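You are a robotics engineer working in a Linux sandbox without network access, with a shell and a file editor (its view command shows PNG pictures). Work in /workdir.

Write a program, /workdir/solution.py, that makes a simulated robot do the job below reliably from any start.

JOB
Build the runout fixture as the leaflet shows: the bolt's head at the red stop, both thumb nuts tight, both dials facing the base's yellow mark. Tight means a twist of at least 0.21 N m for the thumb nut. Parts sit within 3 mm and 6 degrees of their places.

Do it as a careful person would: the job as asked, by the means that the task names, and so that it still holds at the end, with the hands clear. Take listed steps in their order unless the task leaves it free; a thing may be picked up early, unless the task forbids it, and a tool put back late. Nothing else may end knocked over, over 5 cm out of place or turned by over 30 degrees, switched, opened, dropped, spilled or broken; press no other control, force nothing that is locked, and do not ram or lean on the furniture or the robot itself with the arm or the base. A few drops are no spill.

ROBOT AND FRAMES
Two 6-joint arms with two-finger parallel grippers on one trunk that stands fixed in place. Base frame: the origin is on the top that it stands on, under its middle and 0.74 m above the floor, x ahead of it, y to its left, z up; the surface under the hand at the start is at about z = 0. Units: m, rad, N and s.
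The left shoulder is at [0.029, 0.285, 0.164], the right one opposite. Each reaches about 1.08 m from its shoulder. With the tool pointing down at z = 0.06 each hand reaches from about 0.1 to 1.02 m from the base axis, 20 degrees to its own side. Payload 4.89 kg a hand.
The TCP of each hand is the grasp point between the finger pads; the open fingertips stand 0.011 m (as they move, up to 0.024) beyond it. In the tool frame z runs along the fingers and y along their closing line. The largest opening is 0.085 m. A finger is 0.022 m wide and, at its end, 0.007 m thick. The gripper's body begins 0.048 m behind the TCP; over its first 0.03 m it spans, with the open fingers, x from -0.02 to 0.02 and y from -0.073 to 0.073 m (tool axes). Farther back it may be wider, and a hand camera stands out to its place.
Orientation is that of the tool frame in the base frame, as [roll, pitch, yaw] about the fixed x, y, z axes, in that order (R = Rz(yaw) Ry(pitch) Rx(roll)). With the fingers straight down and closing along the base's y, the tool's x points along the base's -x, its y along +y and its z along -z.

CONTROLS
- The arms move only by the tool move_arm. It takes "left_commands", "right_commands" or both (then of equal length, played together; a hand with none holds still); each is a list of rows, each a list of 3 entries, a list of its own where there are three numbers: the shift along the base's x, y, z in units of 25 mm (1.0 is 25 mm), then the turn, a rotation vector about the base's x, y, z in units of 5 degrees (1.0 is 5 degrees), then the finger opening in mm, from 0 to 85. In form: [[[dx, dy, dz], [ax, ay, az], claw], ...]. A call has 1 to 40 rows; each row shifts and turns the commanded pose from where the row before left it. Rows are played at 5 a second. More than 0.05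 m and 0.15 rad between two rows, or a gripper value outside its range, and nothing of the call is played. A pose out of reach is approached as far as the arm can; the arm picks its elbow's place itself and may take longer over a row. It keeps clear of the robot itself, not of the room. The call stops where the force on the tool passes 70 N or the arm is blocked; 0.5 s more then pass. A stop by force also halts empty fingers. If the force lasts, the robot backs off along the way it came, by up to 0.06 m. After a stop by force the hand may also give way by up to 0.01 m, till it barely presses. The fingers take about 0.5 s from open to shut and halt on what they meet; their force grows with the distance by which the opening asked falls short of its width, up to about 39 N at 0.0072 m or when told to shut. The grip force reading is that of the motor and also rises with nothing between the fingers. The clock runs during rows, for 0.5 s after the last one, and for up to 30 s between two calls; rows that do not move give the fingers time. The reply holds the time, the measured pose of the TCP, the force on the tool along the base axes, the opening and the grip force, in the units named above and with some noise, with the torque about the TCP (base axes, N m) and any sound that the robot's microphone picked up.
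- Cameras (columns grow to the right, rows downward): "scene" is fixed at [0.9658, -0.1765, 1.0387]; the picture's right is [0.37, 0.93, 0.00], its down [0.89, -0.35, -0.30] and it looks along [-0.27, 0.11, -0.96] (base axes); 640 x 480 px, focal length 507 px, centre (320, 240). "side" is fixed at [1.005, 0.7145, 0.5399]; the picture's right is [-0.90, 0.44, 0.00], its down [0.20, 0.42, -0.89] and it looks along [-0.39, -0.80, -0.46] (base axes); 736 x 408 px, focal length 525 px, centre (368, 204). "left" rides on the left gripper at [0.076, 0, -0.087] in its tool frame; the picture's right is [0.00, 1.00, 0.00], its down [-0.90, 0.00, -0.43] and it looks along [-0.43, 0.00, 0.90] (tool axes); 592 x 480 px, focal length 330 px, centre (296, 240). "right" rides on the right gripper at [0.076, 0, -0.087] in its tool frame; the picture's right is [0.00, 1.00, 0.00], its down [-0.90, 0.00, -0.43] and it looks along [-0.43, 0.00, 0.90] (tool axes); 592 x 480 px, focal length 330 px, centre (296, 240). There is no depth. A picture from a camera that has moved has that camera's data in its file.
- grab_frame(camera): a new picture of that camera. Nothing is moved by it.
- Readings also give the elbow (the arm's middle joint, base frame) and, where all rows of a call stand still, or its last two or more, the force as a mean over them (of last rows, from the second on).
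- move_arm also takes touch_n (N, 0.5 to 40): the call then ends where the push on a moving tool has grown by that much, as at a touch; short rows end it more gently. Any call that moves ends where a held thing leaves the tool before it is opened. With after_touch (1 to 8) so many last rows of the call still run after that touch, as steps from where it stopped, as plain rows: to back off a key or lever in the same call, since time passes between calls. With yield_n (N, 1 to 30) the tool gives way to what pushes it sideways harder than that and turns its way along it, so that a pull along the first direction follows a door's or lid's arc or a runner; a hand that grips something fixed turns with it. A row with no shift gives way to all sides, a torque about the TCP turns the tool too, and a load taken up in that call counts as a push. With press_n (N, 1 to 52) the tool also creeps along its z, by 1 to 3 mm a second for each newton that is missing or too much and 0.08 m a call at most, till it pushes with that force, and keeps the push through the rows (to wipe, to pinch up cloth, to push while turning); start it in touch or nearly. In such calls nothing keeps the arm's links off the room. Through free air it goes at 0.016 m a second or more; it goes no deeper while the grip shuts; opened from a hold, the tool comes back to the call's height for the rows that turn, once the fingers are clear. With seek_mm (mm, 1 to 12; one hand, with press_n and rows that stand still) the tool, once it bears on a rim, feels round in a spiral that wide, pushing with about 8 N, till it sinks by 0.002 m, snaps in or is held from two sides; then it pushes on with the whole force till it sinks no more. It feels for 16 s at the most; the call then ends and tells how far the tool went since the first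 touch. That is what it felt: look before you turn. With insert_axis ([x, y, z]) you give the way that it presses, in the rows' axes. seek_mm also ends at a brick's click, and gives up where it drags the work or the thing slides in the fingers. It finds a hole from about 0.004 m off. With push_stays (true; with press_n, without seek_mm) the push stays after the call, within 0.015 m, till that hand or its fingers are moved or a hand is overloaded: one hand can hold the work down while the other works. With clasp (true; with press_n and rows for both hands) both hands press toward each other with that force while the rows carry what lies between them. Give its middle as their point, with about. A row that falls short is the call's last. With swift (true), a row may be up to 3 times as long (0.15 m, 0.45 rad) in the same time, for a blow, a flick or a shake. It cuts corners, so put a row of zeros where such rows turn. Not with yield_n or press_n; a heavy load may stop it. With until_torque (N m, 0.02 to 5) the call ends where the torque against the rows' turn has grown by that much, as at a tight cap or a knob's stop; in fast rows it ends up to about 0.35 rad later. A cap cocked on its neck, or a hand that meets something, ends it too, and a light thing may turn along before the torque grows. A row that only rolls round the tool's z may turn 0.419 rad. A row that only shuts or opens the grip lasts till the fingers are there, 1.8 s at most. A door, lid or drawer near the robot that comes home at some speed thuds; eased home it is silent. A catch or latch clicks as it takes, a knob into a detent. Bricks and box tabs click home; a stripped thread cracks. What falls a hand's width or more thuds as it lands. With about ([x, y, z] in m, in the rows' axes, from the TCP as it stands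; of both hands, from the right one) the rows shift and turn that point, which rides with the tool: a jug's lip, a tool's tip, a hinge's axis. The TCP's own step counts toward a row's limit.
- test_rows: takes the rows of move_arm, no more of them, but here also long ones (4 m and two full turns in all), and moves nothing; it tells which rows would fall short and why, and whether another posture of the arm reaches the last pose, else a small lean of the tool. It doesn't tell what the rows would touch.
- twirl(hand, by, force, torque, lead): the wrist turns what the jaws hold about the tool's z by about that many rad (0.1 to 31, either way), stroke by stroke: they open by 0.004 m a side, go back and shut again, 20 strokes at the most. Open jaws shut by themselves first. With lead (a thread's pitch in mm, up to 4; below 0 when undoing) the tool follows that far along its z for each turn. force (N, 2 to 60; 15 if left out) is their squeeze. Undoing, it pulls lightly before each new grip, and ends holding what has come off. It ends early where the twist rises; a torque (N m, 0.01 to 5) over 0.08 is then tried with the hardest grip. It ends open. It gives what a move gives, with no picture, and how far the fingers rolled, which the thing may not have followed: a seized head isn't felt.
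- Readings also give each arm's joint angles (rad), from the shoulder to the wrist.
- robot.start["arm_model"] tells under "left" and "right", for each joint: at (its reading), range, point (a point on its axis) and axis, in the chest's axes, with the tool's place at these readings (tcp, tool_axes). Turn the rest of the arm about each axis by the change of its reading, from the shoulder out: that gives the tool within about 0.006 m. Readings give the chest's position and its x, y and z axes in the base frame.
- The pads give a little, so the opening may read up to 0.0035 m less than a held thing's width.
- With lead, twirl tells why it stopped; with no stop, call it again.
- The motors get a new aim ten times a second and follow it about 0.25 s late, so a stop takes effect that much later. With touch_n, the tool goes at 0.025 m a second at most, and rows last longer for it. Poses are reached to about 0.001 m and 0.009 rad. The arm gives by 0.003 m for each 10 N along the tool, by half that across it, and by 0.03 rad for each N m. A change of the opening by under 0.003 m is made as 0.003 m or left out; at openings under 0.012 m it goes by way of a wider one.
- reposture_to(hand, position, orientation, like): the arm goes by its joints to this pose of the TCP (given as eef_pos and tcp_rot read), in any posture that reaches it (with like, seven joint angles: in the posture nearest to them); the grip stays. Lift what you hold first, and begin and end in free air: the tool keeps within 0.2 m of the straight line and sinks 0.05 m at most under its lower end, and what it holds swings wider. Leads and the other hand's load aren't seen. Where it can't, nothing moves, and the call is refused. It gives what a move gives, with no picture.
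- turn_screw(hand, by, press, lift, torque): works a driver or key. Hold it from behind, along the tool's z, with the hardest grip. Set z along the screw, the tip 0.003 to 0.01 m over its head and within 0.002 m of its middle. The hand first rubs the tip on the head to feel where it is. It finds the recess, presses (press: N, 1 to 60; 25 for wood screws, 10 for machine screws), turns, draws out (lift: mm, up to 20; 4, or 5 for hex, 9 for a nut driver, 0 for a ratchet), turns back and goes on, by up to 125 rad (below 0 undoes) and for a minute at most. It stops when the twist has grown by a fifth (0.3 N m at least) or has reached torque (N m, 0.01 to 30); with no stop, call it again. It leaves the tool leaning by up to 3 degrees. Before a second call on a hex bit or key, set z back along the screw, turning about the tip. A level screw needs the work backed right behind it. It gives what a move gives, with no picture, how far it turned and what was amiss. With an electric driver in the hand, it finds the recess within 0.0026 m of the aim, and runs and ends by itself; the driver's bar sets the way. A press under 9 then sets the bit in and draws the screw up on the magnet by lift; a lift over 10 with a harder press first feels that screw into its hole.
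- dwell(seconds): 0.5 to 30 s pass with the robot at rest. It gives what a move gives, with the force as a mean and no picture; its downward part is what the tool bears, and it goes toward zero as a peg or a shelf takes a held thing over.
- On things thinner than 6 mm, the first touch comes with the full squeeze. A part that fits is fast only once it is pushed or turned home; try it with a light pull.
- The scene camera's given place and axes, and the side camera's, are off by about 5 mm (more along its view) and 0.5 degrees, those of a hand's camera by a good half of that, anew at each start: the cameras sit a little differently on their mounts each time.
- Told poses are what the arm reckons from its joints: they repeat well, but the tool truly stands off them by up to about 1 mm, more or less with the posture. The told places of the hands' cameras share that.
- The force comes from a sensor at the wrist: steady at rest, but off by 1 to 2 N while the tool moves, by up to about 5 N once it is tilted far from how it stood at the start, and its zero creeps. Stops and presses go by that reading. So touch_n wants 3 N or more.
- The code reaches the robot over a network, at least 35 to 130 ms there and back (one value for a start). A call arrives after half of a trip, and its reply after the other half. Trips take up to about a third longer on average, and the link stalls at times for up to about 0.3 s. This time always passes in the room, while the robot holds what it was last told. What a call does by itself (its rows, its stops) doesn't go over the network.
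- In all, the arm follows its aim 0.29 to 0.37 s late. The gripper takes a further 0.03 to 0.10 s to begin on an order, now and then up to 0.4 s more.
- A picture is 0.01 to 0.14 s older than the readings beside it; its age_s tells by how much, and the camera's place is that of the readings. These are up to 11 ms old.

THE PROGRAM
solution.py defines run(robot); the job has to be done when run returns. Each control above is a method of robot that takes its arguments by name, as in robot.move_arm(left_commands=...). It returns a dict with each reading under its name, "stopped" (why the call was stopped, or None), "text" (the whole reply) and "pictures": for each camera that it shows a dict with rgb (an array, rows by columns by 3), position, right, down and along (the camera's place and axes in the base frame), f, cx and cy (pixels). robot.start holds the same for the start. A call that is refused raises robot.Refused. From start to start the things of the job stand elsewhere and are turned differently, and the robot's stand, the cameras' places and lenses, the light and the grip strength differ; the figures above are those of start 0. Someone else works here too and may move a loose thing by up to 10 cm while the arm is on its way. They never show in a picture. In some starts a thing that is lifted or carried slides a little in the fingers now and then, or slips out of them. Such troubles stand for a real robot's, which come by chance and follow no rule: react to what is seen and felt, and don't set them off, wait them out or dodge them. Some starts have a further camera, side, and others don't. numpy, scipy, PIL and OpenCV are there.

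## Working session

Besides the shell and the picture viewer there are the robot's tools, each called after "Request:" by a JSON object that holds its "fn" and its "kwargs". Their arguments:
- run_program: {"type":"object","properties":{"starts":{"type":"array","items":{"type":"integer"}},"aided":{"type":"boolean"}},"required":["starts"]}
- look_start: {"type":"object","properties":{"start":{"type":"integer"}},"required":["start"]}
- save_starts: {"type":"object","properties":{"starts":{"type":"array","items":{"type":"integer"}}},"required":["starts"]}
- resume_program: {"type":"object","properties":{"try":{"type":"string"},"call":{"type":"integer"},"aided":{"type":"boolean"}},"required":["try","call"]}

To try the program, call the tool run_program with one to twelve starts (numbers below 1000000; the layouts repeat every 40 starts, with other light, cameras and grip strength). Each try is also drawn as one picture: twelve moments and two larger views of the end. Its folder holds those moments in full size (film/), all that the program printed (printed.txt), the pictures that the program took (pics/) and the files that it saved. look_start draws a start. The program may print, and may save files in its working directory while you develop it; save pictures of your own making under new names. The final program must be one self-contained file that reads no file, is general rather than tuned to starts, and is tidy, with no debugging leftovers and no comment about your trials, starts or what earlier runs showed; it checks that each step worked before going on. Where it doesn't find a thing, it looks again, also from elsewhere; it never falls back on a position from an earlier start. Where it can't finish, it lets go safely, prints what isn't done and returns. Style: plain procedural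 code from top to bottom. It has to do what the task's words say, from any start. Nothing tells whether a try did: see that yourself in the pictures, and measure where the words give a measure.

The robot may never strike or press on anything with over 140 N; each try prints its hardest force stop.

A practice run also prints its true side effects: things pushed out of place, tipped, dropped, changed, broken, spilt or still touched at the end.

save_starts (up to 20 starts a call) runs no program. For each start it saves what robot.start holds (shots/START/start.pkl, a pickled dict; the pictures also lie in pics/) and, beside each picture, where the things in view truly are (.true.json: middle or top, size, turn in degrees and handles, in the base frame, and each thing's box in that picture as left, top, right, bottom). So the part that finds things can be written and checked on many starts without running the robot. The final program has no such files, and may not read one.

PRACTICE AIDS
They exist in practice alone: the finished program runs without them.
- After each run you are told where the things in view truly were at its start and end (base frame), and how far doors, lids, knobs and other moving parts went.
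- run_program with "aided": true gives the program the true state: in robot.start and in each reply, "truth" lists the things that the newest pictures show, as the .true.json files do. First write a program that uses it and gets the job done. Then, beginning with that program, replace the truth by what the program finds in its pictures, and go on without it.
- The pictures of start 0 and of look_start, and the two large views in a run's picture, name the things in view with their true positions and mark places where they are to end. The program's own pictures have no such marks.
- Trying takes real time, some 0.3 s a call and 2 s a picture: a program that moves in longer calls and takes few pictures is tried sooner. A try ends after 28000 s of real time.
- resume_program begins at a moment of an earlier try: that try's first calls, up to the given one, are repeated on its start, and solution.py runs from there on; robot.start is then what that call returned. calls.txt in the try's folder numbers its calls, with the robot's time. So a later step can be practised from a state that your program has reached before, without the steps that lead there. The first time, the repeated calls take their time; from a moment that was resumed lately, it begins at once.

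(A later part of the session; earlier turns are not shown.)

```bash
cd /workdir; cat src/g_move.py src/h_plan.py
```

```text
# ---------------------------------------------------------------- moving and looking

DOWN = spin(Y, 180)
GIVE = 0.42 * MM  # how far a pressing hand stays behind its commanded pose, for each newton


def read(arm, reply):
    arm.told = frame(reply[arm.name + "_eef_pos"], Rotation.from_euler("xyz", reply[arm.name + "_tcp_rot"]).as_rotvec())
    arm.pose = inverse(arm.bench) @ arm.told
    arm.angles = np.array(reply[arm.name + "_joint angles"])
    arm.width = reply[arm.name + "_gripper_width"] / MM
    arm.force = np.array(reply[arm.name + "_wrist_force"])
    arm.torque, arm.squeeze = np.array(reply[arm.name + "_ft_torque"]), reply[arm.name + "_grasp_force"]  # dev


def camera_pose(picture):
    return frame(picture["position"], Rotation.from_matrix(np.c_[picture["right"], picture["down"], picture["along"]]).as_rotvec())


def make_arm(start, name, side):
    """bench: the bench frame as this arm reckons it. aim: its commanded pose. mount: its camera in the tool frame."""
    model = start["arm_model"][name]
    chest = frame(start["chest position"], Rotation.from_matrix(np.transpose(start["chest axes"])).as_rotvec())
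    arm = Record(name=name, side=side, bench=EYE, chest=chest, opening=85, load=None, grip=None, parked=False,
                 zero=np.array(model["at"]), ranges=np.array(model["range"]),
                 points=np.array(model["point"]), axes=np.array(model["axis"]),
                 tool=frame(model["tcp"], Rotation.from_matrix(np.transpose(model["tool_axes"])).as_rotvec()))
    read(arm, start)
    arm.aim = arm.told
    arm.mount = arm.told_mount = inverse(arm.told) @ camera_pose(start["pictures"][name])
    return arm


def move(job, arm, poses, opening=None, stride=40, rest=0, **options):
    """Leads the tool through the poses in rows of at most `stride` mm. Returns why it stopped early, or None."""
    arm.opening = arm.opening if opening is None else opening
    arm.parked = False
    rows = []
    for pose in poses:
        by, turn = gap(arm.aim, arm.bench @ pose)
        count = int(max(norm(by) / (stride * MM), norm(turn) / 0.14)) + 1
        rows += [[(by / count / 0.025).tolist(), (np.degrees(turn) / count / 5).tolist(), float(arm.opening)]] * count
        arm.aim = arm.bench @ pose
    rows += [[[0, 0, 0], [0, 0, 0], float(arm.opening)]] * rest
    for first in range(0, len(rows), 40):
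        reply = job.robot.move_arm(**{arm.name + "_commands": rows[first:first + 40]}, **options)
        read(arm, reply)
        if reply["stopped"]:
            break
    trace(job, arm, reply, rows, options)  # dev
    by, turn = gap(arm.aim, arm.told)
    adrift = reply["stopped"] or "press_n" in options or norm(by) > 4 * MM or norm(turn) > 0.03
    arm.aim = arm.told if adrift else moved(arm.aim, 0.2 * by, 0.2 * turn)
    if "press_n" in options and not reply["stopped"]:
        arm.aim = moved(arm.aim, -GIVE * max(0, arm.force[2]) * Z)
    if arm.load and arm.width < 3:
        part, arm.load = arm.load, None
        part.pose = arm.pose @ inverse(arm.grip)
        raise forget(job, part, "slipped out of the fingers")
    if arm.load and abs(arm.width - arm.grip_width) > 4:
        arm.grip_width = arm.width
        raise Trouble(f"the {arm.load.name} has turned in the fingers")
    return reply["stopped"]


def aimed(arm):
    return inverse(arm.bench) @ arm.aim


def carried_points(arm):
    """The hand's outline, with what it holds, in the tool frame."""
    if arm.load is None:
        return hand_points(round(arm.opening), round(arm.opening))
    return np.vstack([hand_points(round(arm.width), round(arm.width)), apply(inverse(arm.grip), arm.load.model.skin[::3])])


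def route(arm, room, target, points):
    """Poses that lead up, across and down to the target, just high enough for the hand and the arm to clear
    everything; none if there is no such way."""
    end, start = solve(arm, target), aimed(arm)
    if end is None:
        return []
    by = target[:3, 3] - start[:3, 3]
    count = int(max(norm(by[:2]) / 0.04, abs(end - arm.angles).max() / 0.13)) + 1
    shares = np.arange(count + 1) / count
    path = [start] + [joint_frames(arm, arm.angles + share * (end - arm.angles))[-1] @ arm.tool for share in shares[1:-1]] + [target]
    path = [moved(pose, start[:3, 3] + share * by - pose[:3, 3]) for pose, share in zip(path, shares)]
    safe = max(pose[2, 3] - headroom(room, apply(pose, points), 12) for pose in path) + 15 * MM
    needed = min(0, *(arm_clearance(arm, room, angles) for angles in (arm.angles, end))) - 2 * MM
    for height in safe + np.arange(0, 0.3, 0.04):
        heights = np.interp(shares, (0, 1), (max(height, start[2, 3]), max(height, target[2, 3])))
        across = [moved(pose, (z - pose[2, 3]) * Z) for pose, z in zip(path, heights)]
        postures = [solve(arm, pose) for pose in across[1:-1:2]]
        if all(angles is None or arm_clearance(arm, room, angles) > needed for angles in postures):
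            return across[:1] * 2 * int(height > start[2, 3]) + across[1:] + [across[-1], target] * int(height > target[2, 3])
    return []


def go(job, arm, target, opening=None, rest=0):
    points = carried_points(arm)
    if opening is not None:
        points = np.vstack([points, hand_points(opening, opening)])
    poses = route(arm, room_map(job), target, points)
    stopped = move(job, arm, poses, opening, stride=45, rest=rest) if poses else "there is no free way"
    if stopped or norm(gap(arm.pose, target)[0]) > 5 * MM:
        job.shunned.append((arm.name, target))
        raise Trouble(f"the {arm.name} arm did not get there ({stopped or 'it fell short'})")


def park(job, arm):
    go(job, arm, inverse(arm.bench) @ frame([0.3, 0.31 * arm.side, 0.62]) @ DOWN)
    arm.parked = True


def park_both(job):
    for arm in sorted(job.arms, key=lambda arm: arm.parked):
        park(job, arm)


def travel(job, arm, target, opening=None, rest=0):
    """Takes the hand to a pose, once the other arm is out of the way."""
    for other in job.arms:
        if other is not arm and not other.parked:
            park(job, other)
    go(job, arm, target, opening, rest)


def take_view(job, arm):
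    picture = job.robot.grab_frame(camera=arm.name)["pictures"][arm.name]
    told = camera_pose(picture) @ inverse(arm.told_mount)
    told[:3, 3] = arm.told[:3, 3]
    corners = [apply(inverse(arm.mount), solid.corners) for solid in fingers(round(arm.width) + 2, round(arm.width))]
    view = make_view(picture, inverse(arm.bench) @ told @ arm.mount, [c[:, :2] / np.maximum(c[:, 2:], 0.01) for c in corners])
    view.open[-50:] = 0
    view.told = told
    keep_view(job, arm, view)  # dev
    return view


def heading(pose):
    """The tool's turn about the vertical in degrees; at zero the hand camera is on the robot's side of it."""
    return np.degrees(np.arctan2(-pose[0, 1], pose[1, 1]))


def look_from(job, arm, eye, yaw, pitch=0):
    """A view with the camera at that place, or as near to it as the hand and the arm find room; None if they don't."""
    room, points = room_map(job), hand_points(85, 0)
    pose = spin(Z, yaw) @ spin(Y, pitch) @ DOWN
    pose[:3, 3] = eye - pose[:3, :3] @ arm.mount[:3, 3]
    for _ in range(8):
        pose = moved(pose, max(0, 15 * MM - headroom(room, apply(pose, points), 12)) * Z)
        angles = solve(arm, pose)
        if angles is not None and arm_clearance(arm, room, angles) > 3 * MM and not failures(room, arm, pose):
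            travel(job, arm, pose, 85, rest=1)
            return take_view(job, arm)
        pose = moved(pose, 0.025 * unit(np.array([0, 0.1 * arm.side, pose[2, 3]]) - pose[:3, 3]))
    return None


def look_at_base(job, arm, looks):
    views = []
    for yaw, pitch, distance in looks:
        ray = (spin(Z, yaw * arm.side) @ spin(Y, pitch - 15))[:3, 2]
        views.append(look_from(job, arm, BASE_TOP * MM * Z + distance * ray, yaw * arm.side, pitch))
    return [view for view in views if view]


def calibrate_arm(arm, base_views, other_views=()):
    arm.mount, arm.bench, score = calibrate(base_views, [view.told for view in base_views], arm.mount, arm.bench)
    print("calibrated", arm.name, arm.bench[:3, 3], np.concatenate(gap(arm.told_mount, arm.mount)) * 1000, score)  # dev
    arm.pose = inverse(arm.bench) @ arm.told
    for view in [*base_views, *other_views]:
        view.pose = inverse(arm.bench) @ view.told @ arm.mount
    if score < 0.45:
        raise Trouble("the base is not seen clearly")


def sweep(job, arm, aside=0):
    """Views of this arm's half of the table: outward along the back, then inward along the front."""
    looks = ([(-0.02, y, -90) for y in steps(0.13, 0.49, 0.1)] + [(-0.08, 0.42, -30), (0.08, 0.38, 30)]
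             + [(0.16, y, 90) for y in steps(0.01, 0.37, 0.1)[::-1]])
    views = [look_from(job, arm, np.array([x + aside, (y + aside) * arm.side, 0.3]), yaw * arm.side) for x, y, yaw in looks]
    return [view for view in views if view]


def locate_base(job, arm):
    """Finds the base, which fixes the bench frame and the places of the holders."""
    for x, y in (0.45, 0), (0.42, -0.1), (0.42, 0.1), (0.52, 0):
        view = look_from(job, arm, np.array([x, y, 0.47]), 0, 10)
        base, score = find_base(view) if view else (None, 0)
        if score > 0.4:
            job.things = [thing("holder", model, pose, "fixed") for model, pose in HOLDERS]
            for each in job.arms:
                each.bench, each.pose = base, inverse(base) @ each.told
            return
    raise Stuck("the base was not found")


def locate_leaflet(job, arm):
    """Finds the leaflet's stand, and notes where it stood when it was first seen."""
    for x, y, pitch in (0.09, 0, 55), (0.15, 0.08, 55), (0.04, 0.04, 50):
        view = look_from(job, arm, np.array([x, y * arm.side, 0.48]), 0, pitch)
        pose, score = find_leaflet(view) if view else (None, 0)
        if view: note("located", "leaflet", pose, job.leaflet.pose if job.leaflet else EYE, score)  # dev
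        if score > 0.25:
            if job.leaflet is None:
                job.leaflet, job.leaflet_home = thing("leaflet", LEAFLET, pose, "fixed"), pose
                job.things.append(job.leaflet)
            job.leaflet.pose = pose
            return
    raise Trouble("the leaflet is not seen")


def survey(job):
    """Finds the base and the leaflet, calibrates both hand cameras on the base, and finds everything else."""
    if not job.things:
        locate_base(job, job.arms[0])
    views = [take_view(job, job.arms[0])]
    locate_leaflet(job, job.arms[0])
    for arm in job.arms:
        base_views = look_at_base(job, arm, [(0, 0, 0.2), (0, 28, 0.22), (-60, 10, 0.21), (-100, -20, 0.24)])
        own = sweep(job, arm)
        base_views += look_at_base(job, arm, [(100, -20, 0.24), (60, 10, 0.21)])
        calibrate_arm(arm, base_views, own + (views if arm is job.arms[0] else []))
        views += base_views + own
    job.clutter = find_clutter(views)
    identify(job, views)
    job.surveyed = True


# ---------------------------------------------------------------- choosing grips

EASY = 3


@lru_cache(None)
def grips(name):
    """The ways to grip a part: for each turn of the tool in the part's frame, the tool's places, the firmest first."""
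    sort, ways = KINDS[name], []
    offsets = lattice([0] if name == "nut" else np.arange(-12, 13, 3), [0], np.r_[-2:6, 6:20:2]) * MM
    for held in sort.holds:
        middle = held.patch.mean(0)
        for lean, flip in lattice(np.arange(0, 360, 7.5), [0, 180] if len(sort.turns) == 1 else [0]):
            turn = held.place @ spin(Y, lean) @ DOWN @ spin(Z, flip)
            local = ((held.patch - middle) @ turn[:3, :3])[None] - offsets[:, None]
            covered, after_sliding = (((abs(local[..., 0]) < 11.1 * MM) & (local[..., 2] < end * MM)).mean(1) for end in (0.1, -6.9))
            costs = held.cost + 2.5 * (1 - covered) + 0.8 * (1 - after_sliding) + 15 * abs(offsets[:, 0]) + 15 * offsets[:, 2]
            origins = middle + (offsets - fingertip(held.width) * MM * Z) @ turn[:3, :3].T
            skin = sort.model.skin[::5] @ turn[:3, :3]
            behind = skin[abs(skin[:, 0] - middle @ turn[:3, 0]) < 35 * MM, 2].min() - origins @ turn[:3, 2]
            places = [(costs[i], moved(turn, origins[i])) for i in np.argsort(costs) if covered[i] > 0.4 and behind[i] > -45 * MM]
            skin = apply(inverse(places[0][1]), sort.model.skin[::5]) if places else None
            if places and all(depth_in(solid, skin).max() < MM for solid in fingers(held.width + 16, held.width)):
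                ways.append(Record(turn=turn, width=held.width, places=places, origins=np.array([p[:3, 3] for _, p in places])))
    return ways


def tilt(pose):
    return np.degrees(np.arccos(np.clip(-pose[..., 2, 2], -1, 1)))


def way_out(pose):
    """The direction nearest to straight up in which open fingers slide off what they held."""
    return unit(Z - pose[2, 1] * pose[:3, 1])


def maybe_free(room, pose, way):
    """A rough test of all the places of one way to grip a part at this pose: where might the hand have room?"""
    key = pose.round(4).tobytes(), id(way)
    if key not in room.known:
        points = hand_points(min(85, way.width + 6), way.width)[::13] @ (pose @ way.turn)[:3, :3].T
        cloud = (apply(pose, way.origins)[:, None] + points).reshape(-1, 3)
        room.known[key] = (cloud[:, 2] > room.heights[1][map_cells(cloud)] + MM).reshape(len(way.origins), -1).all(1)
    return room.known[key]


def hand_ease(room, pose, width):
    """What it costs to have the hand at this pose (more where it is tight), and how far it may open there."""
    key = pose.round(4).tobytes(), width
    if key not in room.known:
        room.known[key] = np.inf, 0
        for cost, margin, spare in (1.6, 1, 6), (0.8, 3, 8), (0.3, 3, 14), (0, 6, 16):
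            points = apply(pose, hand_points(min(85, width + spare), width))
            if headroom(room, points, margin) < 1.4 * MM or headroom(room, points + 20 * MM * way_out(pose), margin) < 0:
                break
            room.known[key] = cost, min(85, width + spare)
    return room.known[key]


def arm_ease(room, pose, arm):
    """What it costs to have the arm at this pose, and its joint angles there."""
    key = pose.round(4).tobytes(), arm.name
    if key not in room.known:
        angles = solve(arm, pose)
        clearance = -1 if angles is None else arm_clearance(arm, room, angles)
        room.known[key] = (np.inf, arm.zero) if clearance < 0 else (
            60 * max(0, 20 * MM - clearance) + max(0, abs(angles[-1]) - 2.6)
            + 20 * max(0, -arm.side * (arm.bench @ pose)[1, 3] - 0.22) + 2 * failures(room, arm, pose), angles)
    return room.known[key]


def reaches(arm, pose):
    return all(solve(arm, moved(pose, height * Z)) is not None for height in (0, 0.08))


def plan_carry(room, arms, name, pose, goals, extras, most_tilt, limit=np.inf):
    """The easiest way to take a part from a pose to one of the goals, each with its extra cost; None if there is none."""
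    starts, goals, options = pose @ np.array(KINDS[name].alike), np.array(goals), []
    for way in grips(name):
        taking, leaving = starts @ way.turn, goals @ way.turn
        ending = np.where(tilt(leaving) < most_tilt + 1, (tilt(leaving) / 50) ** 2 + extras, np.inf)
        for k in np.flatnonzero(tilt(taking) < 65) if ending.min() < np.inf else ():
            turning = np.arccos(np.clip((leaving[:, :3, :3] * taking[k, :3, :3]).sum((1, 2)) / 2 - 0.5, -1, 1))
            for arm in arms:
                least = ((tilt(taking[k]) / 50) ** 2 + 2 * max(0, -arm.side * pose[1, 3])
                         + 0.12 * norm(gap(arm.pose, taking[k])[1]) + ending + 0.12 * turning)
                options.append((least.min() + way.places[0][0], least, way, starts[k], arm))
    best = None
    for lowest, least, way, start, arm in sorted(options, key=lambda option: option[0]):
        for k in np.flatnonzero(maybe_free(room, start, way)) if lowest < limit else ():
            firmness, grip = way.places[k]
            reach, angles = arm_ease(room, start @ way.places[0][1], arm)
            spent = firmness + reach + 0.12 * max(0, abs(angles - arm.angles).max() - np.pi)
            for end in np.argsort(least):
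                if least[end] + spent >= limit:
                    break
                if maybe_free(room, goals[end], way)[k]:
                    there, final = arm_ease(room, goals[end] @ way.places[0][1], arm)
                    cost = least[end] + spent + there + 0.3 * max(0, abs(final - angles).max() - np.pi)
                    tight, opening = hand_ease(room, start @ grip, way.width) if cost < limit else (np.inf, 0)
                    cramped, release = hand_ease(room, goals[end] @ grip, way.width) if cost + tight < limit else (np.inf, 0)
                    if cost + tight + cramped < limit and reaches(arm, start @ grip) and reaches(arm, goals[end] @ grip):
                        best = Record(cost=cost + tight + cramped, arm=arm, start=start, grip=grip, width=way.width,
                                      opening=opening, release=release, goal=goals[end], choice=end)
                        limit = best.cost - 0.03
    return best


def free_spots(room, part):
    """A few points on the mat with much room about them."""
    space = cv2.distanceTransform(np.uint8(room.heights[3] < (MAT_TOP + 1) * MM), cv2.DIST_L2, 5)
    spots = lattice(*(steps(low + 40, high - 40, 10) for low, high in MAT), [MAT_TOP]) * MM
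    worth = np.minimum(space[map_cells(spots)], 70) - 60 * norm(spots - part.pose[:3, 3]) - 30 * abs(spots[:, 1])
    chosen = []
    for spot in spots[np.argsort(-worth)]:
        if len(chosen) < 4 and all(norm(spot - other) > 0.06 for other in chosen + [part.pose[:3, 3]]):
            chosen.append(spot)
    return chosen


def free_places(room, part):
    """Poses for the part at the free spots, in each way that it can lie."""
    sort = KINDS[part.name]
    places = [resting(sort.model, frame(spot) @ spin(Z, yaw) @ frame(turn=turn_between(rest, Z)), MAT_TOP)
              for spot in free_spots(room, part) for rest in sort.rests for yaw in range(0, 360, 30)]
    return [place for place in places if headroom(room, apply(place, sort.model.skin), 6) > -MM]


def plan_step(room, arms, part, goals, most_tilt):
    """The next carry on a part's way to one of the goals: straight there, or to a free place for a new grip.
    With no goals, the part is only to be taken out of the way."""
    direct = plan_carry(room, arms, part.name, part.pose, goals, 0, most_tilt) if len(goals) else None
    places = [] if direct and direct.cost < EASY + 1 + tilt(direct.goal @ direct.grip) / 30 else free_places(room, part)
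    later = np.array([EASY + 5 * (1 - place[2, 2]) * (part.name != "dial") for place in places])
    settled = (later > EASY + 1) | (len(goals) == 0)
    for count in range(25 if places else 0):
        aside = plan_carry(room, arms, part.name, part.pose, places, later + 20 * (count == 24) * ~settled, 60,
                           direct.cost if direct else np.inf)
        if aside is None:
            break
        if settled[aside.choice]:
            aside.final = False
            return aside
        onward = plan_carry(room, arms, part.name, aside.goal, goals, 0, most_tilt)
        later[aside.choice] += max(0, (onward.cost if onward else 12) - 1 - most_tilt / 40)
        settled[aside.choice] = True
    if direct:
        direct.final = True
    return direct
```

```bash
cd /workdir; cat src/i_carry.py
```

```text
# ---------------------------------------------------------------- carrying one part

SINK = [0, 0, -1]
NUT_TORQUE = 0.3
PUSHED = ("dowel", "stop", "column")
WASHER_DROP = 6
SLIDING = np.eye(6)[[0, 2, 4]]


def close_views(job, arm, point, yaw, height=175):
    """Near views of a point, from both sides and from behind."""
    eyes = apply(frame(point) @ spin(Z, yaw), np.array([(-0.1, -0.37, 1), (-0.1, 0.37, 1), (-0.6, 0, 0.95)]) * height * MM)
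    if norm(eyes[1] - arm.pose[:3, 3]) < norm(eyes[0] - arm.pose[:3, 3]):
        eyes = eyes[[1, 0, 2]]
    return [view for view in (look_from(job, arm, eye, yaw) for eye in eyes) if view]


def locate(job, arm, part, yaw):
    """Corrects the poses of a part and of its loose neighbours from near by."""
    views = close_views(job, arm, part.pose[:3, 3], yaw, 230 if part.model.radius > 0.08 else 175)
    for other in sorted(near(job.things, part.pose[:3, 3], 0.05), key=lambda t: t is part):
        if other is part or other.state == "loose" and len(views_of(views, other.pose[:3, 3])) == 3:
            pose, score = fit_part(other.name, other.pose, views, others_than(job, other), thorough=other is part)
            note("located", other.name, pose, other.pose, score)  # dev
            if score > KINDS[other.name].sure:
                other.pose = pose
            elif other is part:
                raise forget(job, part, "is not where it was")


def across_ray(view, pose, by):
    return norm(np.cross(by, unit(pose[:3, 3] - view.pose[:3, 3])))


def still_there(job, arm, part):
    """Whether one picture from where the hand is shows the part at its pose."""
    view = take_view(job, arm)
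    pose, score = fit(part.model, part.pose, [view], near(others_than(job, part), part.pose[:3, 3], 0.05), (3, 2, 1.5, 1))
    note("glance", part.name, pose, part.pose, score)  # dev
    return score > KINDS[part.name].sure - 0.08 and across_ray(view, pose, gap(pose, part.pose)[0]) < 2 * MM


def clear_above(room, pose, points, way):
    """The pose drawn back along the way till the points are well above everything."""
    while headroom(room, apply(pose, points), 3) < 8 * MM:
        pose = moved(pose, 2 * MM * way)
    return pose


def height_over(arm, pose):
    return arm.pose[2, 3] - pose[2, 3]


def take(job, part, plan):
    """Grips a part and notes how it looks between the fingers."""
    arm, grasp = plan.arm, plan.start @ plan.grip
    hover = clear_above(room_map(job), grasp, hand_points(plan.opening, 0), way_out(grasp))
    travel(job, arm, hover, plan.opening, rest=1)
    if not still_there(job, arm, part):
        raise forget(job, part, "has been moved")
    if part.name == "washer":
        move(job, arm, [moved(grasp, -4 * MM * Z)], stride=3, touch_n=4)
    else:
        move(job, arm, [grasp], stride=5, touch_n=6)
    if height_over(arm, grasp) > 2.5 * MM:
        job.shunned.append((arm.name, grasp))
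        raise forget(job, part, "could not be reached: the fingers met something")
    move(job, arm, [], 0, rest=2)
    if abs(arm.width - plan.width) > 3.5:
        width = arm.width
        job.shunned.append((arm.name, grasp))
        move(job, arm, [], plan.opening, rest=1)
        raise forget(job, part, f"was missed: the fingers shut to {width:.0f} mm")
    arm.load, arm.grip_width, part.state = part, arm.width, "held"
    arm.grip = plan.grip @ frame(apply(inverse(grasp), arm.pose[:3, 3]) * [1, 0, 1])
    view = take_view(job, arm)
    arm.snapshot = snapshot(view, part.model, view.pose @ inverse(arm.grip @ arm.mount), near(job.things, part.pose[:3, 3], 0.03))


def slid_poses(held, turns):
    return [moved(shift(x, 0, z) @ held, turn=np.radians(turn) * Y) for x, z, turn in lattice((0, -4, 4), (0, 4, 8), turns)]


def part_in_hand(view, held, look):
    """Where a part is in the tool frame, judging by its look when it was gripped, and how well that fits."""
    best, score = held, fit(look, held, [view], (), (1,), SLIDING)[1]
    for turns, freedom, surer in ((0,), SLIDING[:2], 0.06), ((-16, -8, 0, 8, 16), SLIDING, 0.1):
        pose, rival = best_fit(look, slid_poses(held, turns), [view], freedom=freedom)
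        if rival > score + surer:
            best, score = pose, rival
    return best, score


def dial_in_hand(view, held):
    """The same for a dial, which can also roll between the pads: only its stem and its cap show that."""
    by_rim = abs(held[1, 0]) < 0.5
    freedom = SLIDING[:2 + by_rim]
    pose, _ = best_fit(DIAL, slid_poses(held, (0, -10, 10) if by_rim else (0,)), [view], freedom=freedom)
    rolling = np.r_[0, 0, 0, pose[:3, 0]][None]
    rolls = [(*fit(STEM, pose @ spin(X, roll), [view], (), (1.5, 1), rolling), abs(roll)) for roll in range(-15, 16)]
    rolled, score, _ = max(rolls, key=lambda found: found[1] - 0.004 * found[2])
    pose, score = fit(DIAL, rolled if score > 0.235 else pose, [view], (), (1.5, 1, 1), np.vstack([freedom, rolling]))
    return pose if norm(apply(pose, DIAL.corners) - apply(held, DIAL.corners)).max() > 1.5 * MM else held, score - 0.1


def has_slid(job, arm):
    """Looks at the part between the fingers and corrects the grip if it has slid along the pads or turned on them."""
    view, held = take_view(job, arm), inverse(arm.grip)
    view.pose = arm.mount
    pose, score = dial_in_hand(view, held) if arm.load.name == "dial" else part_in_hand(view, held, arm.snapshot)
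    note("slide", arm.load.name, pose, held, score)  # dev
    if score < 0.2:
        raise Trouble(f"the {arm.load.name} lies askew in the fingers")
    arm.grip = inverse(pose)
    return pose is not held


def let_go(job, arm, opening):
    """Opens the fingers and draws them off."""
    part, here = arm.load, arm.pose
    part.pose, part.state, arm.load = here @ inverse(arm.grip), "loose", None
    move(job, arm, [], opening, rest=2)
    move(job, arm, [clear_above(room_map(job), aimed(arm), hand_points(opening, 0), way_out(here))], stride=12, rest=1)


def lower(job, arm, target):
    """Lowers the held part till it touches."""
    move(job, arm, [moved(target, -3 * MM * Z)], stride=4, touch_n=4)
    note("lowered", arm.load.name, arm.pose, target, 0)  # dev


def tap_in(job, arm, target, depth):
    """Where a dial's plunger has met the rim of its hole, taps round about till it sinks in. Tells whether it did."""
    for x, y in np.vstack([circle(7, sides=6), circle(14, sides=10)]):
        if height_over(arm, target) < depth - 6 * MM:
            return True
        spot = shift(x, y, 0) @ target
        move(job, arm, [moved(arm.pose, 5 * MM * Z), moved(spot, (height_over(arm, target) + 5 * MM) * Z)], rest=1)
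        lower(job, arm, spot)
    return False


def put(job, plan):
    """Lifts the held part, brings it to its goal and lets go once it is felt to be in place."""
    arm, part, room = plan.arm, plan.arm.load, room_map(job)
    depth = -headroom(room, apply(plan.goal, part.model.skin), 1)
    inserted = depth > 4 * MM
    goal = shift(0, 1.8 * (part.name == "bolt" and inserted), 0) @ plan.goal
    move(job, arm, [moved(aimed(arm), 25 * MM * Z)], stride=8)
    for _ in range(5):
        travel(job, arm, clear_above(room, goal @ arm.grip, carried_points(arm), Z), rest=1)
        if has_slid(job, arm):
            continue
        if inserted and part.name == "nut" and abs(inverse(arm.grip)[0, 3]) > 2 * MM:
            raise Trouble("the nut is held off its axis")
        target = goal @ arm.grip
        lower(job, arm, target)
        if not inserted or part.name in ("nut", "bolt"):
            break
        if (part.name != "dial" or tap_in(job, arm, target, depth)) and slide_in(job, arm, target, depth):
            break
    else:
        job.shunned.append((arm.name, goal @ arm.grip))
        raise Trouble(f"the {part.name} does not go into its place")
    if inserted and part.name == "nut":
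        tighten(job, arm, target)
    if inserted and part.name == "bolt":
        move(job, arm, [moved(plan.goal @ arm.grip, height_over(arm, target) * Z)], rest=1)
    let_go(job, arm, plan.release)
    if inserted and part.name in PUSHED:
        push_home(job, arm, part, plan.goal)


def slide_in(job, arm, target, depth):
    """Presses the held part down, feeling round for the hole where it bears on a rim. Tells whether it went in."""
    mouth, sinking = min(depth - 2.5 * MM, 12 * MM), True
    force = 16 if arm.load.name == "dowel" else 9
    for _ in range(6):
        before = height_over(arm, target)
        if before < (1.5 * MM if sinking else mouth):
            break
        if sinking:
            move(job, arm, [], rest=8, press_n=force, yield_n=1.5, insert_axis=SINK)
            note("pressed", arm.load.name, arm.pose, target, 0)  # dev
            sinking = before - 4 * MM > height_over(arm, target) > 3 * MM
        else:
            move(job, arm, [], rest=2, press_n=force, seek_mm=5, insert_axis=SINK)
            note("sought", arm.load.name, arm.pose, target, 0)  # dev
            if height_over(arm, target) > before - 4 * MM:
                break
    went_in = height_over(arm, target) < mouth
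    move(job, arm, [arm.pose])
    return went_in


def top_press(part, goal, hand):
    """The hand's pose when its shut fingertips rest on the part at its goal."""
    return moved(hand, goal[:3, 3] + (part.model.corners[:, 2].max() + fingertip(0) * MM) * Z - hand[:3, 3])


def push_home(job, arm, part, goal):
    """Presses on the part's top with the shut fingertips till it is at its height."""
    home = top_press(part, goal, aimed(arm))
    move(job, arm, [moved(home, height_over(arm, home) * Z)], 0, rest=1)
    move(job, arm, [home], stride=4, touch_n=4)
    for force in range(20, 53, 8):
        before = height_over(arm, home)
        move(job, arm, [], rest=7, press_n=force, yield_n=1.5)
        note("pushed", part.name, arm.pose, home, force)  # dev
        if before - 0.3 * MM < height_over(arm, home) < 1.5 * MM:
            break
    part.pose = moved(goal, height_over(arm, home) * Z)
    move(job, arm, [moved(arm.pose, 15 * MM * Z)], 28, stride=12, rest=1)


def twirl(job, arm, by):
    reply = job.robot.twirl(hand=arm.name, by=by, force=15, torque=NUT_TORQUE * (1 if by > 0 else 2), lead=1.5 * np.sign(by))
    read(arm, reply)
    arm.aim = arm.told
    note(f"twirled {reply['fingers rolled']} {reply['stopped']} w{arm.width}", "nut", arm.pose, arm.pose, 0)  # dev
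    return reply["stopped"] or ""


def tighten(job, arm, target):
    """Screws the held nut down and notes whether the torque was reached."""
    for _ in range(5):
        stopped = twirl(job, arm, 31)
        if stopped or height_over(arm, target) < -4 * MM:
            break
    arm.load.tight = "torque asked" in stopped


def finish(job, part, plan):
    """Drives home a part that already stands in its place. A nut that went tight too early is first eased back."""
    arm = plan.arm
    if part.name == "nut":
        take(job, part, plan)
        if part.tight:
            twirl(job, arm, -7)
        tighten(job, arm, plan.goal @ arm.grip)
        let_go(job, arm, plan.release)
    else:
        travel(job, arm, moved(top_press(part, plan.goal, plan.goal @ plan.grip), 25 * MM * Z), 0)
        push_home(job, arm, part, plan.goal)


def is_at(part, goal):
    if KINDS[part.name].round:
        return norm(gap(part.pose, goal)[0]) < 2.6 * MM and abs(part.pose[:3, 2] @ goal[:3, 2]) > np.cos(np.radians(10))
    if part.name == "bolt":
        return norm(gap(part.pose, goal)[0]) < 2.6 * MM and degrees_between(part.pose[:3, 1], goal[:3, 1]) < 5
    misses = [gap(part.pose @ turn, goal) for turn in KINDS[part.name].alike]
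    return any(norm(by) < 2.6 * MM and norm(turn) < np.radians(5) for by, turn in misses)


def confirm(job, arm, part, goal):
    """Makes sure by sight where a part lies that has just been let go."""
    if not (is_at(part, goal) and still_there(job, arm, part)):
        locate(job, arm, part, heading(arm.pose))


def carry(job, part, goals, most_tilt=0):
    """Takes a part one step toward one of the goals, or out of the way if there are none. Tells whether it found a way."""
    drop = shift(0, 0, WASHER_DROP * (part.name == "washer"))
    goals = [drop @ goal for goal in goals]
    plan = plan_step(room_map(job, part), job.arms, part, goals, most_tilt)
    if plan:
        locate(job, plan.arm, part, heading(plan.start @ plan.grip))
        plan = plan_step(room_map(job, part), [plan.arm], part, goals, most_tilt)
    if not plan:
        return False
    print("plan", part.name, plan.arm.name, plan.final, round(plan.cost, 1), tilt(plan.start @ plan.grip).round(), tilt(plan.goal @ plan.grip).round(), plan.width, plan.opening, plan.release, (inverse(plan.grip)[:3, 3] * 1000).round())  # dev
    if plan.final and part.name in (*PUSHED, "nut") and is_started(part.pose, plan.goal):
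        finish(job, part, plan)
    else:
        take(job, part, plan)
        put(job, plan)
    if plan.final and part.name == "washer":
        part.pose = plan.goal = inverse(drop) @ plan.goal
    confirm(job, plan.arm, part, plan.goal)
    return True
```

```bash
cd /workdir; cat src/j_job.py src/dev_hooks.py; cat build.py dev.py
```

```text
# ---------------------------------------------------------------- the job

MOST_ROUNDS = 100


def loose(job, name=None):
    return [t for t in job.things if name in (None, t.name) and t.state == "loose"]


def steps_left(job):
    return [(name, goal) for name, goal in STEPS if not any(t.state == "set" and t.pose is goal for t in job.things)]


def tick_off(job):
    """Counts a step as done once its part has been seen in place and, if it is a nut, felt to be tight."""
    for name, goal in steps_left(job):
        for part in [t for t in loose(job, name) if is_at(t, goal) and (t.tight or name != "nut")][:1]:
            part.pose, part.state = goal, "set"
            job.sweeps = 0


def arm_for(job, point):
    return job.arms[int(point[1] > 0)] if abs(point[1]) > 0.1 else min(job.arms, key=lambda arm: arm.parked)


def look_around(job, point, yaw):
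    """Looks for the lost parts within a hand's breadth of a point, on the table and on the fixture."""
    arm = arm_for(job, point)
    spot = np.r_[np.clip(point[:2], TABLE_LOW + 0.1, TABLE_HIGH - 0.1), 0]
    views = close_views(job, arm, spot, yaw * arm.side, 270) + close_views(job, arm, spot, (yaw - 90) * arm.side, 270)
    identify(job, views, spot[:2] - 0.16, spot[:2] + 0.16, (0, MAT_TOP, BASE_TOP))
    identify(job, views, np.array([-0.06, -0.17]), np.array([0.06, 0.17]), (42, 56, 70, 112))


def look_everywhere(job, aside):
    views = [view for arm in job.arms for view in sweep(job, arm, aside)]
    identify(job, views, floors=(0, MAT_TOP, BASE_TOP))


def look_for_lost(job):
    """Makes the next search for a lost part: about the point where it was, or all over the table."""
    (point, variation), *job.searches = job.searches
    if point is None:
        look_everywhere(job, variation)
    else:
        look_around(job, point, variation)
    if not missing(job, job.doubted[-1].name):
        job.searches = []


def inspect(job):
    """Looks again at the fitted parts that no later one covers; one that is out of place counts as loose again."""
    fitted = [t for _, goal in STEPS for t in job.things if t.pose is goal]
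    for number, part in enumerate(fitted):
        goal = part.pose
        if all(norm(apply(t.pose, t.model.skin)[:, :2] - goal[:2, 3]).min() > 2 * MM for t in fitted[number + 1:]):
            arm = arm_for(job, goal[:3, 3])
            locate(job, arm, part, 45 * arm.side)
            if is_at(part, goal):
                part.pose = goal
            else:
                part.state = "loose"


def burden(job, part):
    """A loose part that lies over this one, or None."""
    own = apply(part.pose, part.model.skin[::3])
    below = cKDTree(own[:, :2])
    for other in near(loose(job), part.pose[:3, 3], part.model.radius, part):
        points = apply(other.pose, other.model.skin[::3])
        over = below.query(points[:, :2])[0] < 1.5 * MM
        under = cKDTree(points[:, :2]).query(own[:, :2])[0] < 1.5 * MM
        if over.sum() > 5 and points[over, 2].mean() > own[under, 2].mean() + 2 * MM:
            return other
    return None


def on_base(part):
    return (abs(apply(part.pose, part.model.skin)[:, :2]) < np.array([40, 150]) * MM).all(1).any()


def next_part(job, name, goal):
    """The part to move next and its goals. Dials are stood on their posts first, where they can be gripped from above;
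    what lies on the base or on a wanted part is taken out of the way."""
    lying = [dial for dial in loose(job, "dial") if dial.pose[2, 2] < 0.9]
    strays = [t for t in loose(job) if t.name != name and on_base(t)]
    part = min(lying or strays or loose(job, name),
               key=lambda t: norm(gap(t.pose, goal)[0]) - t.pose[2, 2] ** 2 + 5 * bool(burden(job, t)) - 2 * on_base(t))
    if burden(job, part):
        return burden(job, part), [], 0
    if lying:
        posts = [home for home in KINDS["dial"].homes if not overlaps("dial", home, others_than(job, part))]
        return part, [post @ turn for post in posts for turn in (EYE, spin(Z, 180))], 60
    return part, [] if strays else [goal @ turn for turn in KINDS[name].turns], 0


def move_part(job, part, goals, most_tilt):
    """Carries the part or, where the fingers have no room, one of its neighbours."""
    if carry(job, part, goals, most_tilt):
        return
    neighbours = sorted(near(loose(job), part.pose[:3, 3], part.model.radius + 0.05, part),
                        key=lambda t: norm(gap(t.pose, part.pose)[0]) + (t.name == "dial" and t.pose[2, 2] > 0.9))
    for group in [[t] for t in neighbours] + [neighbours]:
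        if plan_step(room_map(job, part, *group), job.arms, part, goals, most_tilt) and any(carry(job, t, []) for t in group):
            return
    raise forget(job, part, "leaves no room for the fingers")


def hampered(job, part):
    """Whether the leaflet stands so far to one side that the upper arm might brush it in reaching for the part."""
    arm = job.arms[int((job.arms[0].bench @ job.leaflet.pose)[1, 3] > 0)]
    angles = solve(arm, moved(DOWN, [*part.pose[:2, 3], 0.06]))
    return (abs((arm.bench @ job.leaflet.pose)[1, 3]) > 0.025 and angles is not None and angles[0] * arm.axes[0, 2] * arm.side > 0
            and arm_clearance(arm, room_map(job, *others_than(job, job.leaflet)), angles) < 25 * MM)


def slide_leaflet(job, by):
    """Pushes the leaflet's stand along the mat's edge with the open fingers, once no part lies in its way."""
    leaflet, way = job.leaflet, np.sign(by)
    for part in loose(job):
        points = apply(inverse(leaflet.pose), apply(part.pose, part.model.skin))
        if ((points[:, 0] < 12 * MM) & (abs(points[:, 1] - by / 2) < 0.26 + abs(by) / 2)).any():
            return move_part(job, part, [], 0)
    arm = job.arms[int(way < 0)]
    beside = leaflet.pose @ LEAN @ shift(-4, -way * 239, 166) @ spin(Y, -90) @ spin(Z, -way * 90)
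    before = beside @ shift(0, 0, -60)
    travel(job, arm, before, 85)
    if not move(job, arm, [beside], stride=5, touch_n=6):
        move(job, arm, [moved(beside, (by + way * 15 * MM) * Y)], stride=5, touch_n=12)
        leaflet.pose = moved(leaflet.pose, (arm.pose[1, 3] - beside[1, 3] - way * 15 * MM) * Y)
    move(job, arm, [arm.pose @ shift(15, 0, 0), arm.pose @ shift(15, 0, -60)], stride=10)
    locate_leaflet(job, arm)


def restore_leaflet(job):
    for _ in range(5):
        away = gap(job.leaflet.pose, job.leaflet_home)[0][1] if job.leaflet else 0
        if abs(away) < 15 * MM:
            return
        slide_leaflet(job, away)
    raise Stuck("the leaflet is not back in its place")


def advance(job, name, goal):
    """Does the next thing that helps this step on."""
    part, goals, most_tilt = next_part(job, name, goal)
    if hampered(job, part):
        slide_leaflet(job, -(job.arms[0].bench @ job.leaflet.pose)[1, 3])
    else:
        move_part(job, part, goals, most_tilt)


def set_down(job, arm):
    """Lays what the hand holds on a free part of the mat, if the grip allows in a way in which it lies still."""
    room, part = room_map(job), arm.load
    part.pose = aimed(arm) @ inverse(arm.grip)
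    still = [place @ turn for place in free_places(room, part) for turn in KINDS[part.name].alike]
    as_held = [resting(part.model, moved(part.pose, spot - part.pose[:3, 3]), MAT_TOP) for spot in free_spots(room, part)]
    for places, lift in (still, 0), (as_held, 10):
        poses = [shift(0, 0, lift) @ place @ arm.grip for place in places]
        for pose in sorted((pose for pose in poses if tilt(pose) < 62), key=lambda pose: norm(np.r_[gap(arm.pose, pose)])):
            ease, opening = hand_ease(room, pose, round(arm.width))
            if ease < 1 and arm_ease(room, pose, arm)[0] < 1.5:
                travel(job, arm, moved(clear_above(room, pose, carried_points(arm), Z), 30 * MM * Z))
                move(job, arm, [moved(pose, -15 * MM * Z)], stride=4, touch_n=4)
                let_go(job, arm, opening)
                return locate(job, arm, part, heading(arm.pose))
    raise Stuck(f"there is no room to lay the {part.name} down")


def recover(job):
    """After a mishap: raises the hand at work and sets down what it holds."""
    for arm in job.arms:
        if not arm.parked and arm.pose[2, 3] < 0.22:
            higher = moved(aimed(arm), min(0.07, 0.22 - arm.pose[2, 3]) * Z)
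            move(job, arm, [clear_above(room_map(job), higher, carried_points(arm), Z)], stride=10)
        if arm.load:
            set_down(job, arm)


def work(job):
    """Does one round of work. Tells whether the fixture is finished."""
    tick_off(job)
    left = steps_left(job)
    if len(STEPS) - len(left) >= LAST_STEP: return True  # dev
    if not job.surveyed:
        survey(job)
    elif job.searches:
        lost_at = job.doubted[-1].pose[:3, 3]
        job.disturbed |= job.doubted[-1].state == "held" and (abs(lost_at[:2]) < (0.12, 0.23)).all()
        look_for_lost(job)
    elif job.disturbed or not left:
        job.disturbed = False
        inspect(job)
        return not steps_left(job)
    elif loose(job, left[0][0]):
        advance(job, *left[0])
    elif job.sweeps < 4:
        job.sweeps += 1
        look_everywhere(job, (0.06, 0.03, -0.03, 0)[job.sweeps - 1])
    else:
        raise Stuck(f"a {left[0][0]} cannot be found")
    checkpoint(job)  # dev
    return False


def build(job):
    """Works through the steps in the leaflet's order, trying again where something goes wrong."""
    shaken = False
    for _ in range(MOST_ROUNDS):
        try:
            if shaken:
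                recover(job)
                shaken = False
            if work(job):
                return
        except (Trouble, job.robot.Refused) as trouble:
            print(f"Trying again: {trouble}.")
            setback(job)  # dev
            shaken = True
    raise Stuck("too much went wrong")


def stand_clear(job):
    """Lays down what a hand still holds, puts the leaflet back and draws both arms up."""
    for duty in recover, restore_leaflet, park_both:
        for attempt in range(3):
            try:
                if attempt:
                    recover(job)
                duty(job)
                break
            except (Trouble, Stuck, job.robot.Refused) as trouble:
                print(f"While clearing up: {trouble}.")


def run(robot):
    job = Record(robot=robot, arms=[make_arm(robot.start, "right", -1), make_arm(robot.start, "left", 1)],
                 things=[], leaflet=None, leaflet_home=None, clutter=np.zeros((0, 3)), surveyed=False,
                 doubted=[], shunned=[], searches=[], sweeps=0, disturbed=False)
    try:
        build(job)
    except Stuck as trouble:
        print(f"Stopped: {trouble}.")
    stand_clear(job)
    finished(job)  # dev
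    left = [name for name, _ in steps_left(job)]
    print("Not fitted: " + ", ".join(left) + "." if left else "The fixture is built.")


# ---- development hooks
import pickle as _pickle, base64 as _b64, time as _time, traceback as _tb, builtins as _bi, resource as _res, os as _os
np.set_printoptions(suppress=True, linewidth=220, precision=1)
_S = Record(calls=0, views=[], time=0, truth=None, setbacks=0, log=None, last=None)


def print(*a):
    _S.log = _S.log or open("log.txt", "w")
    line = " ".join(str(x) for x in a)
    _S.log.write(line + "\n"); _S.log.flush()
    if line.startswith(("Stopped", "Not fitted", "The fix", "END", "Traceback", "While clear")):
        _bi.print(line[-600:])


class _Counted:
    def __init__(self, robot):
        self.robot, self.start, self.Refused = robot, robot.start, robot.Refused

    def __getattr__(self, name):
        def call(**k):
            _S.calls += 1
            r = getattr(self.robot, name)(**k)
            _S.time = r.get("time", _S.time)
            _S.truth = r.get("truth", _S.truth)
            _S.last = r
            return r
        return call


def trace(job, arm, reply, rows, options):
    short = norm(gap(arm.aim, arm.told)[0]) > 4 * MM
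    if options or reply["stopped"] or VERBOSE or short:
        extra = reply["text"] if VERBOSE > 1 or "seek_mm" in options or short and not options else ""
        extra = " ".join(l for l in extra.split("\n") if not l.startswith(("left_", "right_", "chest", "time")))
        print(f"  #{_S.calls} t{_S.time:.0f} {arm.name[0]} n{len(rows)} {options} at{arm.pose[:3, 3] * 1000} err{gap(arm.aim, arm.told)[0] * 1000} F{arm.force} T{arm.torque * 100} g{arm.squeeze} w{arm.width:.1f} {reply['stopped'] or ''} {extra}")


def note(what, name, pose, was, score):
    by, turn = gap(was, pose)
    print(f"  #{_S.calls} t{_S.time:.0f} {what} {name} at{pose[:3, 3] * 1000} d{by * 1000} r{np.degrees(turn)} s{score:.2f}" + (f" up{pose[2, :3]}" if what == "found" else ""))


def _things(job):
    return [(t.name, t.pose, t.state) for t in job.things if t.name != "holder"]


def keep_view(job, arm, view):
    _S.views.append(dict(call=_S.calls, arm=arm.name, told=view.told, f=view.f, centre=view.centre, width=arm.width, grip=arm.grip if arm.load else None,
                         load=arm.load and arm.load.name, bench=arm.bench, mount=arm.mount, things=_things(job), truth=_S.truth))


def checkpoint(job):
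    tick_off(job)
    state = dict(calls=_S.calls, things=_things(job), tight=[t.tight for t in job.things if t.name != "holder"], clutter=job.clutter, searches=job.searches,
                 doubted=[(t.name, t.pose, t.state) for t in job.doubted], shunned=job.shunned, home=job.leaflet_home, arms=[{k: v for k, v in vars(a).items() if k != "load"} for a in job.arms])
    _pickle.dump(state, open(f"state{_S.calls}.pkl", "wb"))
    _pickle.dump(_S.views, open("views.pkl", "wb"))
    print(f"CHECKPOINT call {_S.calls} done {len(STEPS) - len(steps_left(job))} t{_S.time:.0f} cpu{_time.process_time():.0f} missing {[n for n in KINDS if missing(job, n)]}")


def restore(job):
    if not STATE:
        return None
    state = _pickle.loads(_b64.b64decode(STATE))
    _S.calls = state["calls"]
    job.clutter, job.searches, job.shunned = state["clutter"], state.get("searches", []), state.get("shunned", [])
    job.doubted = [thing(n, KINDS[n].model, p, s) for n, p, s in state.get("doubted", [])]
    job.things = [thing("holder", m, p, "fixed") for m, p in HOLDERS] + [thing(n, LEAFLET if n == "leaflet" else KINDS[n].model, p, s) for n, p, s in state["things"]]
    job.arms = [Record(load=None, **a) for a in state["arms"]]
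    job.leaflet, job.surveyed = [t for t in job.things if t.name == "leaflet"][0], True
    job.leaflet_home = state.get("home", job.leaflet.pose)
    for t in job.things:
        if t.state == "set":
            t.tight = True
            t.pose = min((g for n, g in STEPS if n == t.name), key=lambda g: norm(gap(g, t.pose)[0]))
    return True


_make_arm, _run, _build, _tighten = make_arm, run, build, tighten


def make_arm(start, name, side):
    return None if STATE else _make_arm(start, name, side)


def build(job):
    if QUICK:
        for name, goal in STEPS:
            if name == "nut":
                goal[2, 3] += 7.5 * MM
    restore(job)
    _build(job)


def tighten(job, arm, target):
    if not QUICK:
        return _tighten(job, arm, target)
    twirl(job, arm, 5)
    arm.load.tight = True


def setback(job):
    _S.setbacks += 1
    print(f"   (at #{_S.calls} t{_S.time:.0f})")
    if _S.setbacks > MOST_SETBACKS:
        raise Stuck("dev: too many setbacks")


def truths(r, job):
    T = r.get("truth")
    if not T:
        return []
    T = T["things"] if isinstance(T, dict) else T
    back = inverse(job.arms[0].bench)
    yaw = np.degrees(gap(EYE, job.arms[0].bench)[1][2])
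    return [(t["name"], apply(back, np.array(t["centre"])) * 1000, t.get("tilt"), round((t.get("yaw") or 0) - yaw)) for t in T if "centre" in t]


def finished(job):
    if "truth" in job.robot.start:
        for t in truths(job.robot.grab_frame(camera="scene"), job):
            print("TRUE", *t)


def run(robot):
    try:
        _run(_Counted(robot))
    except Exception:
        print(_tb.format_exc())
    _pickle.dump(_S.views, open("views.pkl", "wb"))
    print(f"END call {_S.calls} t{_S.time:.0f} cpu{_time.process_time():.0f} setbacks {_S.setbacks} mem {_res.getrusage(0).ru_maxrss // 1000} cores {_os.cpu_count()}")
"""build.py [final] [state=runs/X/stateN.pkl] [last=N] [verbose=N] [extra=file]"""
import sys,glob,base64,re
a=dict((x.split('=')+[1])[:2] for x in sys.argv[1:])
s=''.join(open(f).read() for f in sorted(glob.glob('/workdir/src/[a-z]_*.py')))
if 'final' in a:
    s=''.join(l for l in s.splitlines(True) if not l.rstrip().endswith('# dev'))
else:
    st=base64.b64encode(open(a['state'],'rb').read()) if 'state' in a else None
    s+=open('/workdir/src/dev_hooks.py').read()+f"\nVERBOSE={a.get('verbose',0)}\nMOST_SETBACKS={a.get('setbacks',4)}\nQUICK={a.get('quick',0)}\nLAST_STEP={a.get('last',99)}\nSTATE={st!r}\n"
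    if 'extra' in a: s+=open(a['extra']).read()
compile(s,'solution.py','exec'); open('/workdir/solution.py','w').write(s); print(s.count('\n'),'lines')
import glob,pickle,time,tools,sys
exec(''.join(open(f).read() for f in sorted(glob.glob('/workdir/src/[a-j]_*.py'))))
MOUNT0=np.eye(4); MOUNT0[:3,:3]=Rotation.from_matrix(np.array([[0,1,0],[-.9025,0,-.4305],[-.4305,0,.9025]]).T).as_matrix(); MOUNT0[:3,3]=[.0763,0,-.0874]
BL=[np.array([[-1,.15],[1,.15],[1,1],[-1,1]])]
def toolpose(p):
    t=tools.camT(p['pic'])@inverse(MOUNT0); t[:3,:3]=Rotation.from_matrix(t[:3,:3]).as_matrix(); t[:3,3]=p['r'][p['cam']+'_eef_pos']; return t
def dataset(n,verbose=False):
    P=pickle.load(open(f'/workdir/data/{n}.pkl','rb')); out=[]; bases={}
    for h in('right','left'):
        Q=[p for p in P if p['cam']==h]; T=[toolpose(p) for p in Q]; V=[make_view(p['pic'],t@MOUNT0,BL) for p,t in zip(Q,T)]
        low=np.array([.25,-.4]); vol=edge_volume(V[:1],low,np.array([.7,.4]),.035)
        c=search(BASE,[spin(Z,a) for a in range(-20,21,2)],vol,low,1)[0]
        c,s=fit(BASE,c,V[:1],freedom=np.eye(6)[[0,1,5]])
        idx=[i for i,p in enumerate(Q) if p['tag'] in('base',)]
        m,b,sc=calibrate([V[i] for i in idx],[T[i] for i in idx],MOUNT0,c)
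        if verbose: print(n,h,np.round(c[:3,3]*1000,1),round(s,2),np.round(b[:3,3]*1000,1),np.round(np.degrees(gap(EYE,b)[1][2]),2),np.round(np.r_[gap(MOUNT0,m)]*1000,1),round(sc,2))
        for v,t,p in zip(V,T,Q): v.pose=inverse(b)@t@m; v.tag=p['tag']; v.hand=h
        out+=V; bases[h]=b
    return out,bases
def draw(v,things,sc=2,im=None):
    if im is None: im=cv2.resize(v.rgb,None,fx=sc,fy=sc,interpolation=cv2.INTER_CUBIC)
    for m,pose in things:
        for p in project(v,visible_edges(v,m,pose)[:,:3]): cv2.circle(im,(int(round((p[0]+.5)*sc-.5)),int(round((p[1]+.5)*sc-.5))),int(sc>1),(0,255,0),-1)
    return im
def crop(v,m,pose,size=240,r=None,over=True):
    r=r or m.radius*1.3+.008; p=project(v,pose[:3,3]); R=r*v.f/norm(v.pose[:3,3]-pose[:3,3]); k=size/2/R
    im=cv2.warpAffine(v.rgb,np.array([[k,0,size/2-p[0]*k],[0,k,size/2-p[1]*k]]),(size,size),flags=cv2.INTER_CUBIC)
    if over:
        for q in (project(v,visible_edges(v,m,pose)[:,:3])-p)*k+size/2: cv2.circle(im,(int(round(q[0])),int(round(q[1]))),1,(0,255,0),-1)
    return im
SETS=[1,3,40,42,44,45,46,47,48,49,51,54]
def world(n):
    th,cl,B=pickle.load(open(f'/workdir/tmp/world{n}.pkl','rb')); r=tools.load(n%40)
    job=Record(things=[thing('holder',m,p,'fixed') for m,p in HOLDERS]+[thing(k,LEAFLET,p,'fixed') if k=='leaflet' else thing(k,KINDS[k].model,p,'loose') for k,p in th],clutter=cl,shunned=[],doubted=[],arms=[make_arm(r,'right',-1),make_arm(r,'left',1)])
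    for a in job.arms: a.bench=B[a.name]
    return job
GOALS=[('dowel',shift(x,y,35)) for y in(-62,62) for x in(-20,20)]+[('riser',shift(0,y,36)@spin(Z,90)) for y in(-62,62)]+[('vee',shift(0,y,56)@spin(Z,90)) for y in(-62,62)]+[('stop',shift(0,-100,50)),('bolt',shift(0,-8,66.8))]+[('column',shift(0,y,73)) for y in(-130,130)]+[('bridge',shift(0,0,106))]+[('washer',shift(0,y,117.5)) for y in(-130,130)]+[('nut',shift(0,y,124)) for y in(-130,130)]+[('dial',shift(0,y,143.5)) for y in(-33,33)]
from PIL import Image
import os
def runviews(run,calls=None):
    D=pickle.load(open(f'/workdir/runs/{run}/views.pkl','rb')); out={}
    fs=sorted([f for f in glob.glob(f'/workdir/runs/{run}/pics/*.png') if f.endswith(('left.png','right.png'))],key=lambda f:int(os.path.basename(f).split('_')[0]))[-len(D):]
    for d,f in zip(D,fs):
        assert d['arm'] in f
        if calls is not None and not (calls(d) if callable(calls) else d['call'] in calls): continue
        corners=[apply(inverse(d['mount']),s.corners) for s in fingers(round(d['width'])+2,round(d['width']))]
        v=make_view(dict(rgb=np.array(Image.open(f))[...,:3].copy(),f=d['f'],cx=d['centre'][0]+.5,cy=d['centre'][1]+.5),inverse(d['bench'])@d['told']@d['mount'],[c[:,:2]/np.maximum(c[:,2:],.01) for c in corners])
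        v.open[-50:]=0; v.d=Record(**d); v.call=d['call']; out[d['call']]=v
    return out
def things_of(v): return [thing('holder',m,p,'fixed') for m,p in HOLDERS]+[thing(n,LEAFLET if n=='leaflet' else KINDS[n].model,p,s) for n,p,s in v.d.things]
def note(*a): pass
np.set_printoptions(suppress=True,linewidth=200,precision=1)
def load_state(f):
    s=pickle.load(open(f,'rb'))
    job=Record(things=[thing('holder',m,p,'fixed') for m,p in HOLDERS]+[thing(n,LEAFLET if n=='leaflet' else KINDS[n].model,p,st) for n,p,st in s['things']],clutter=s['clutter'],arms=[Record(load=None,**a) for a in s['arms']],shunned=[],doubted=[])
    job.leaflet=[t for t in job.things if t.name=='leaflet'][0]
    return job
```

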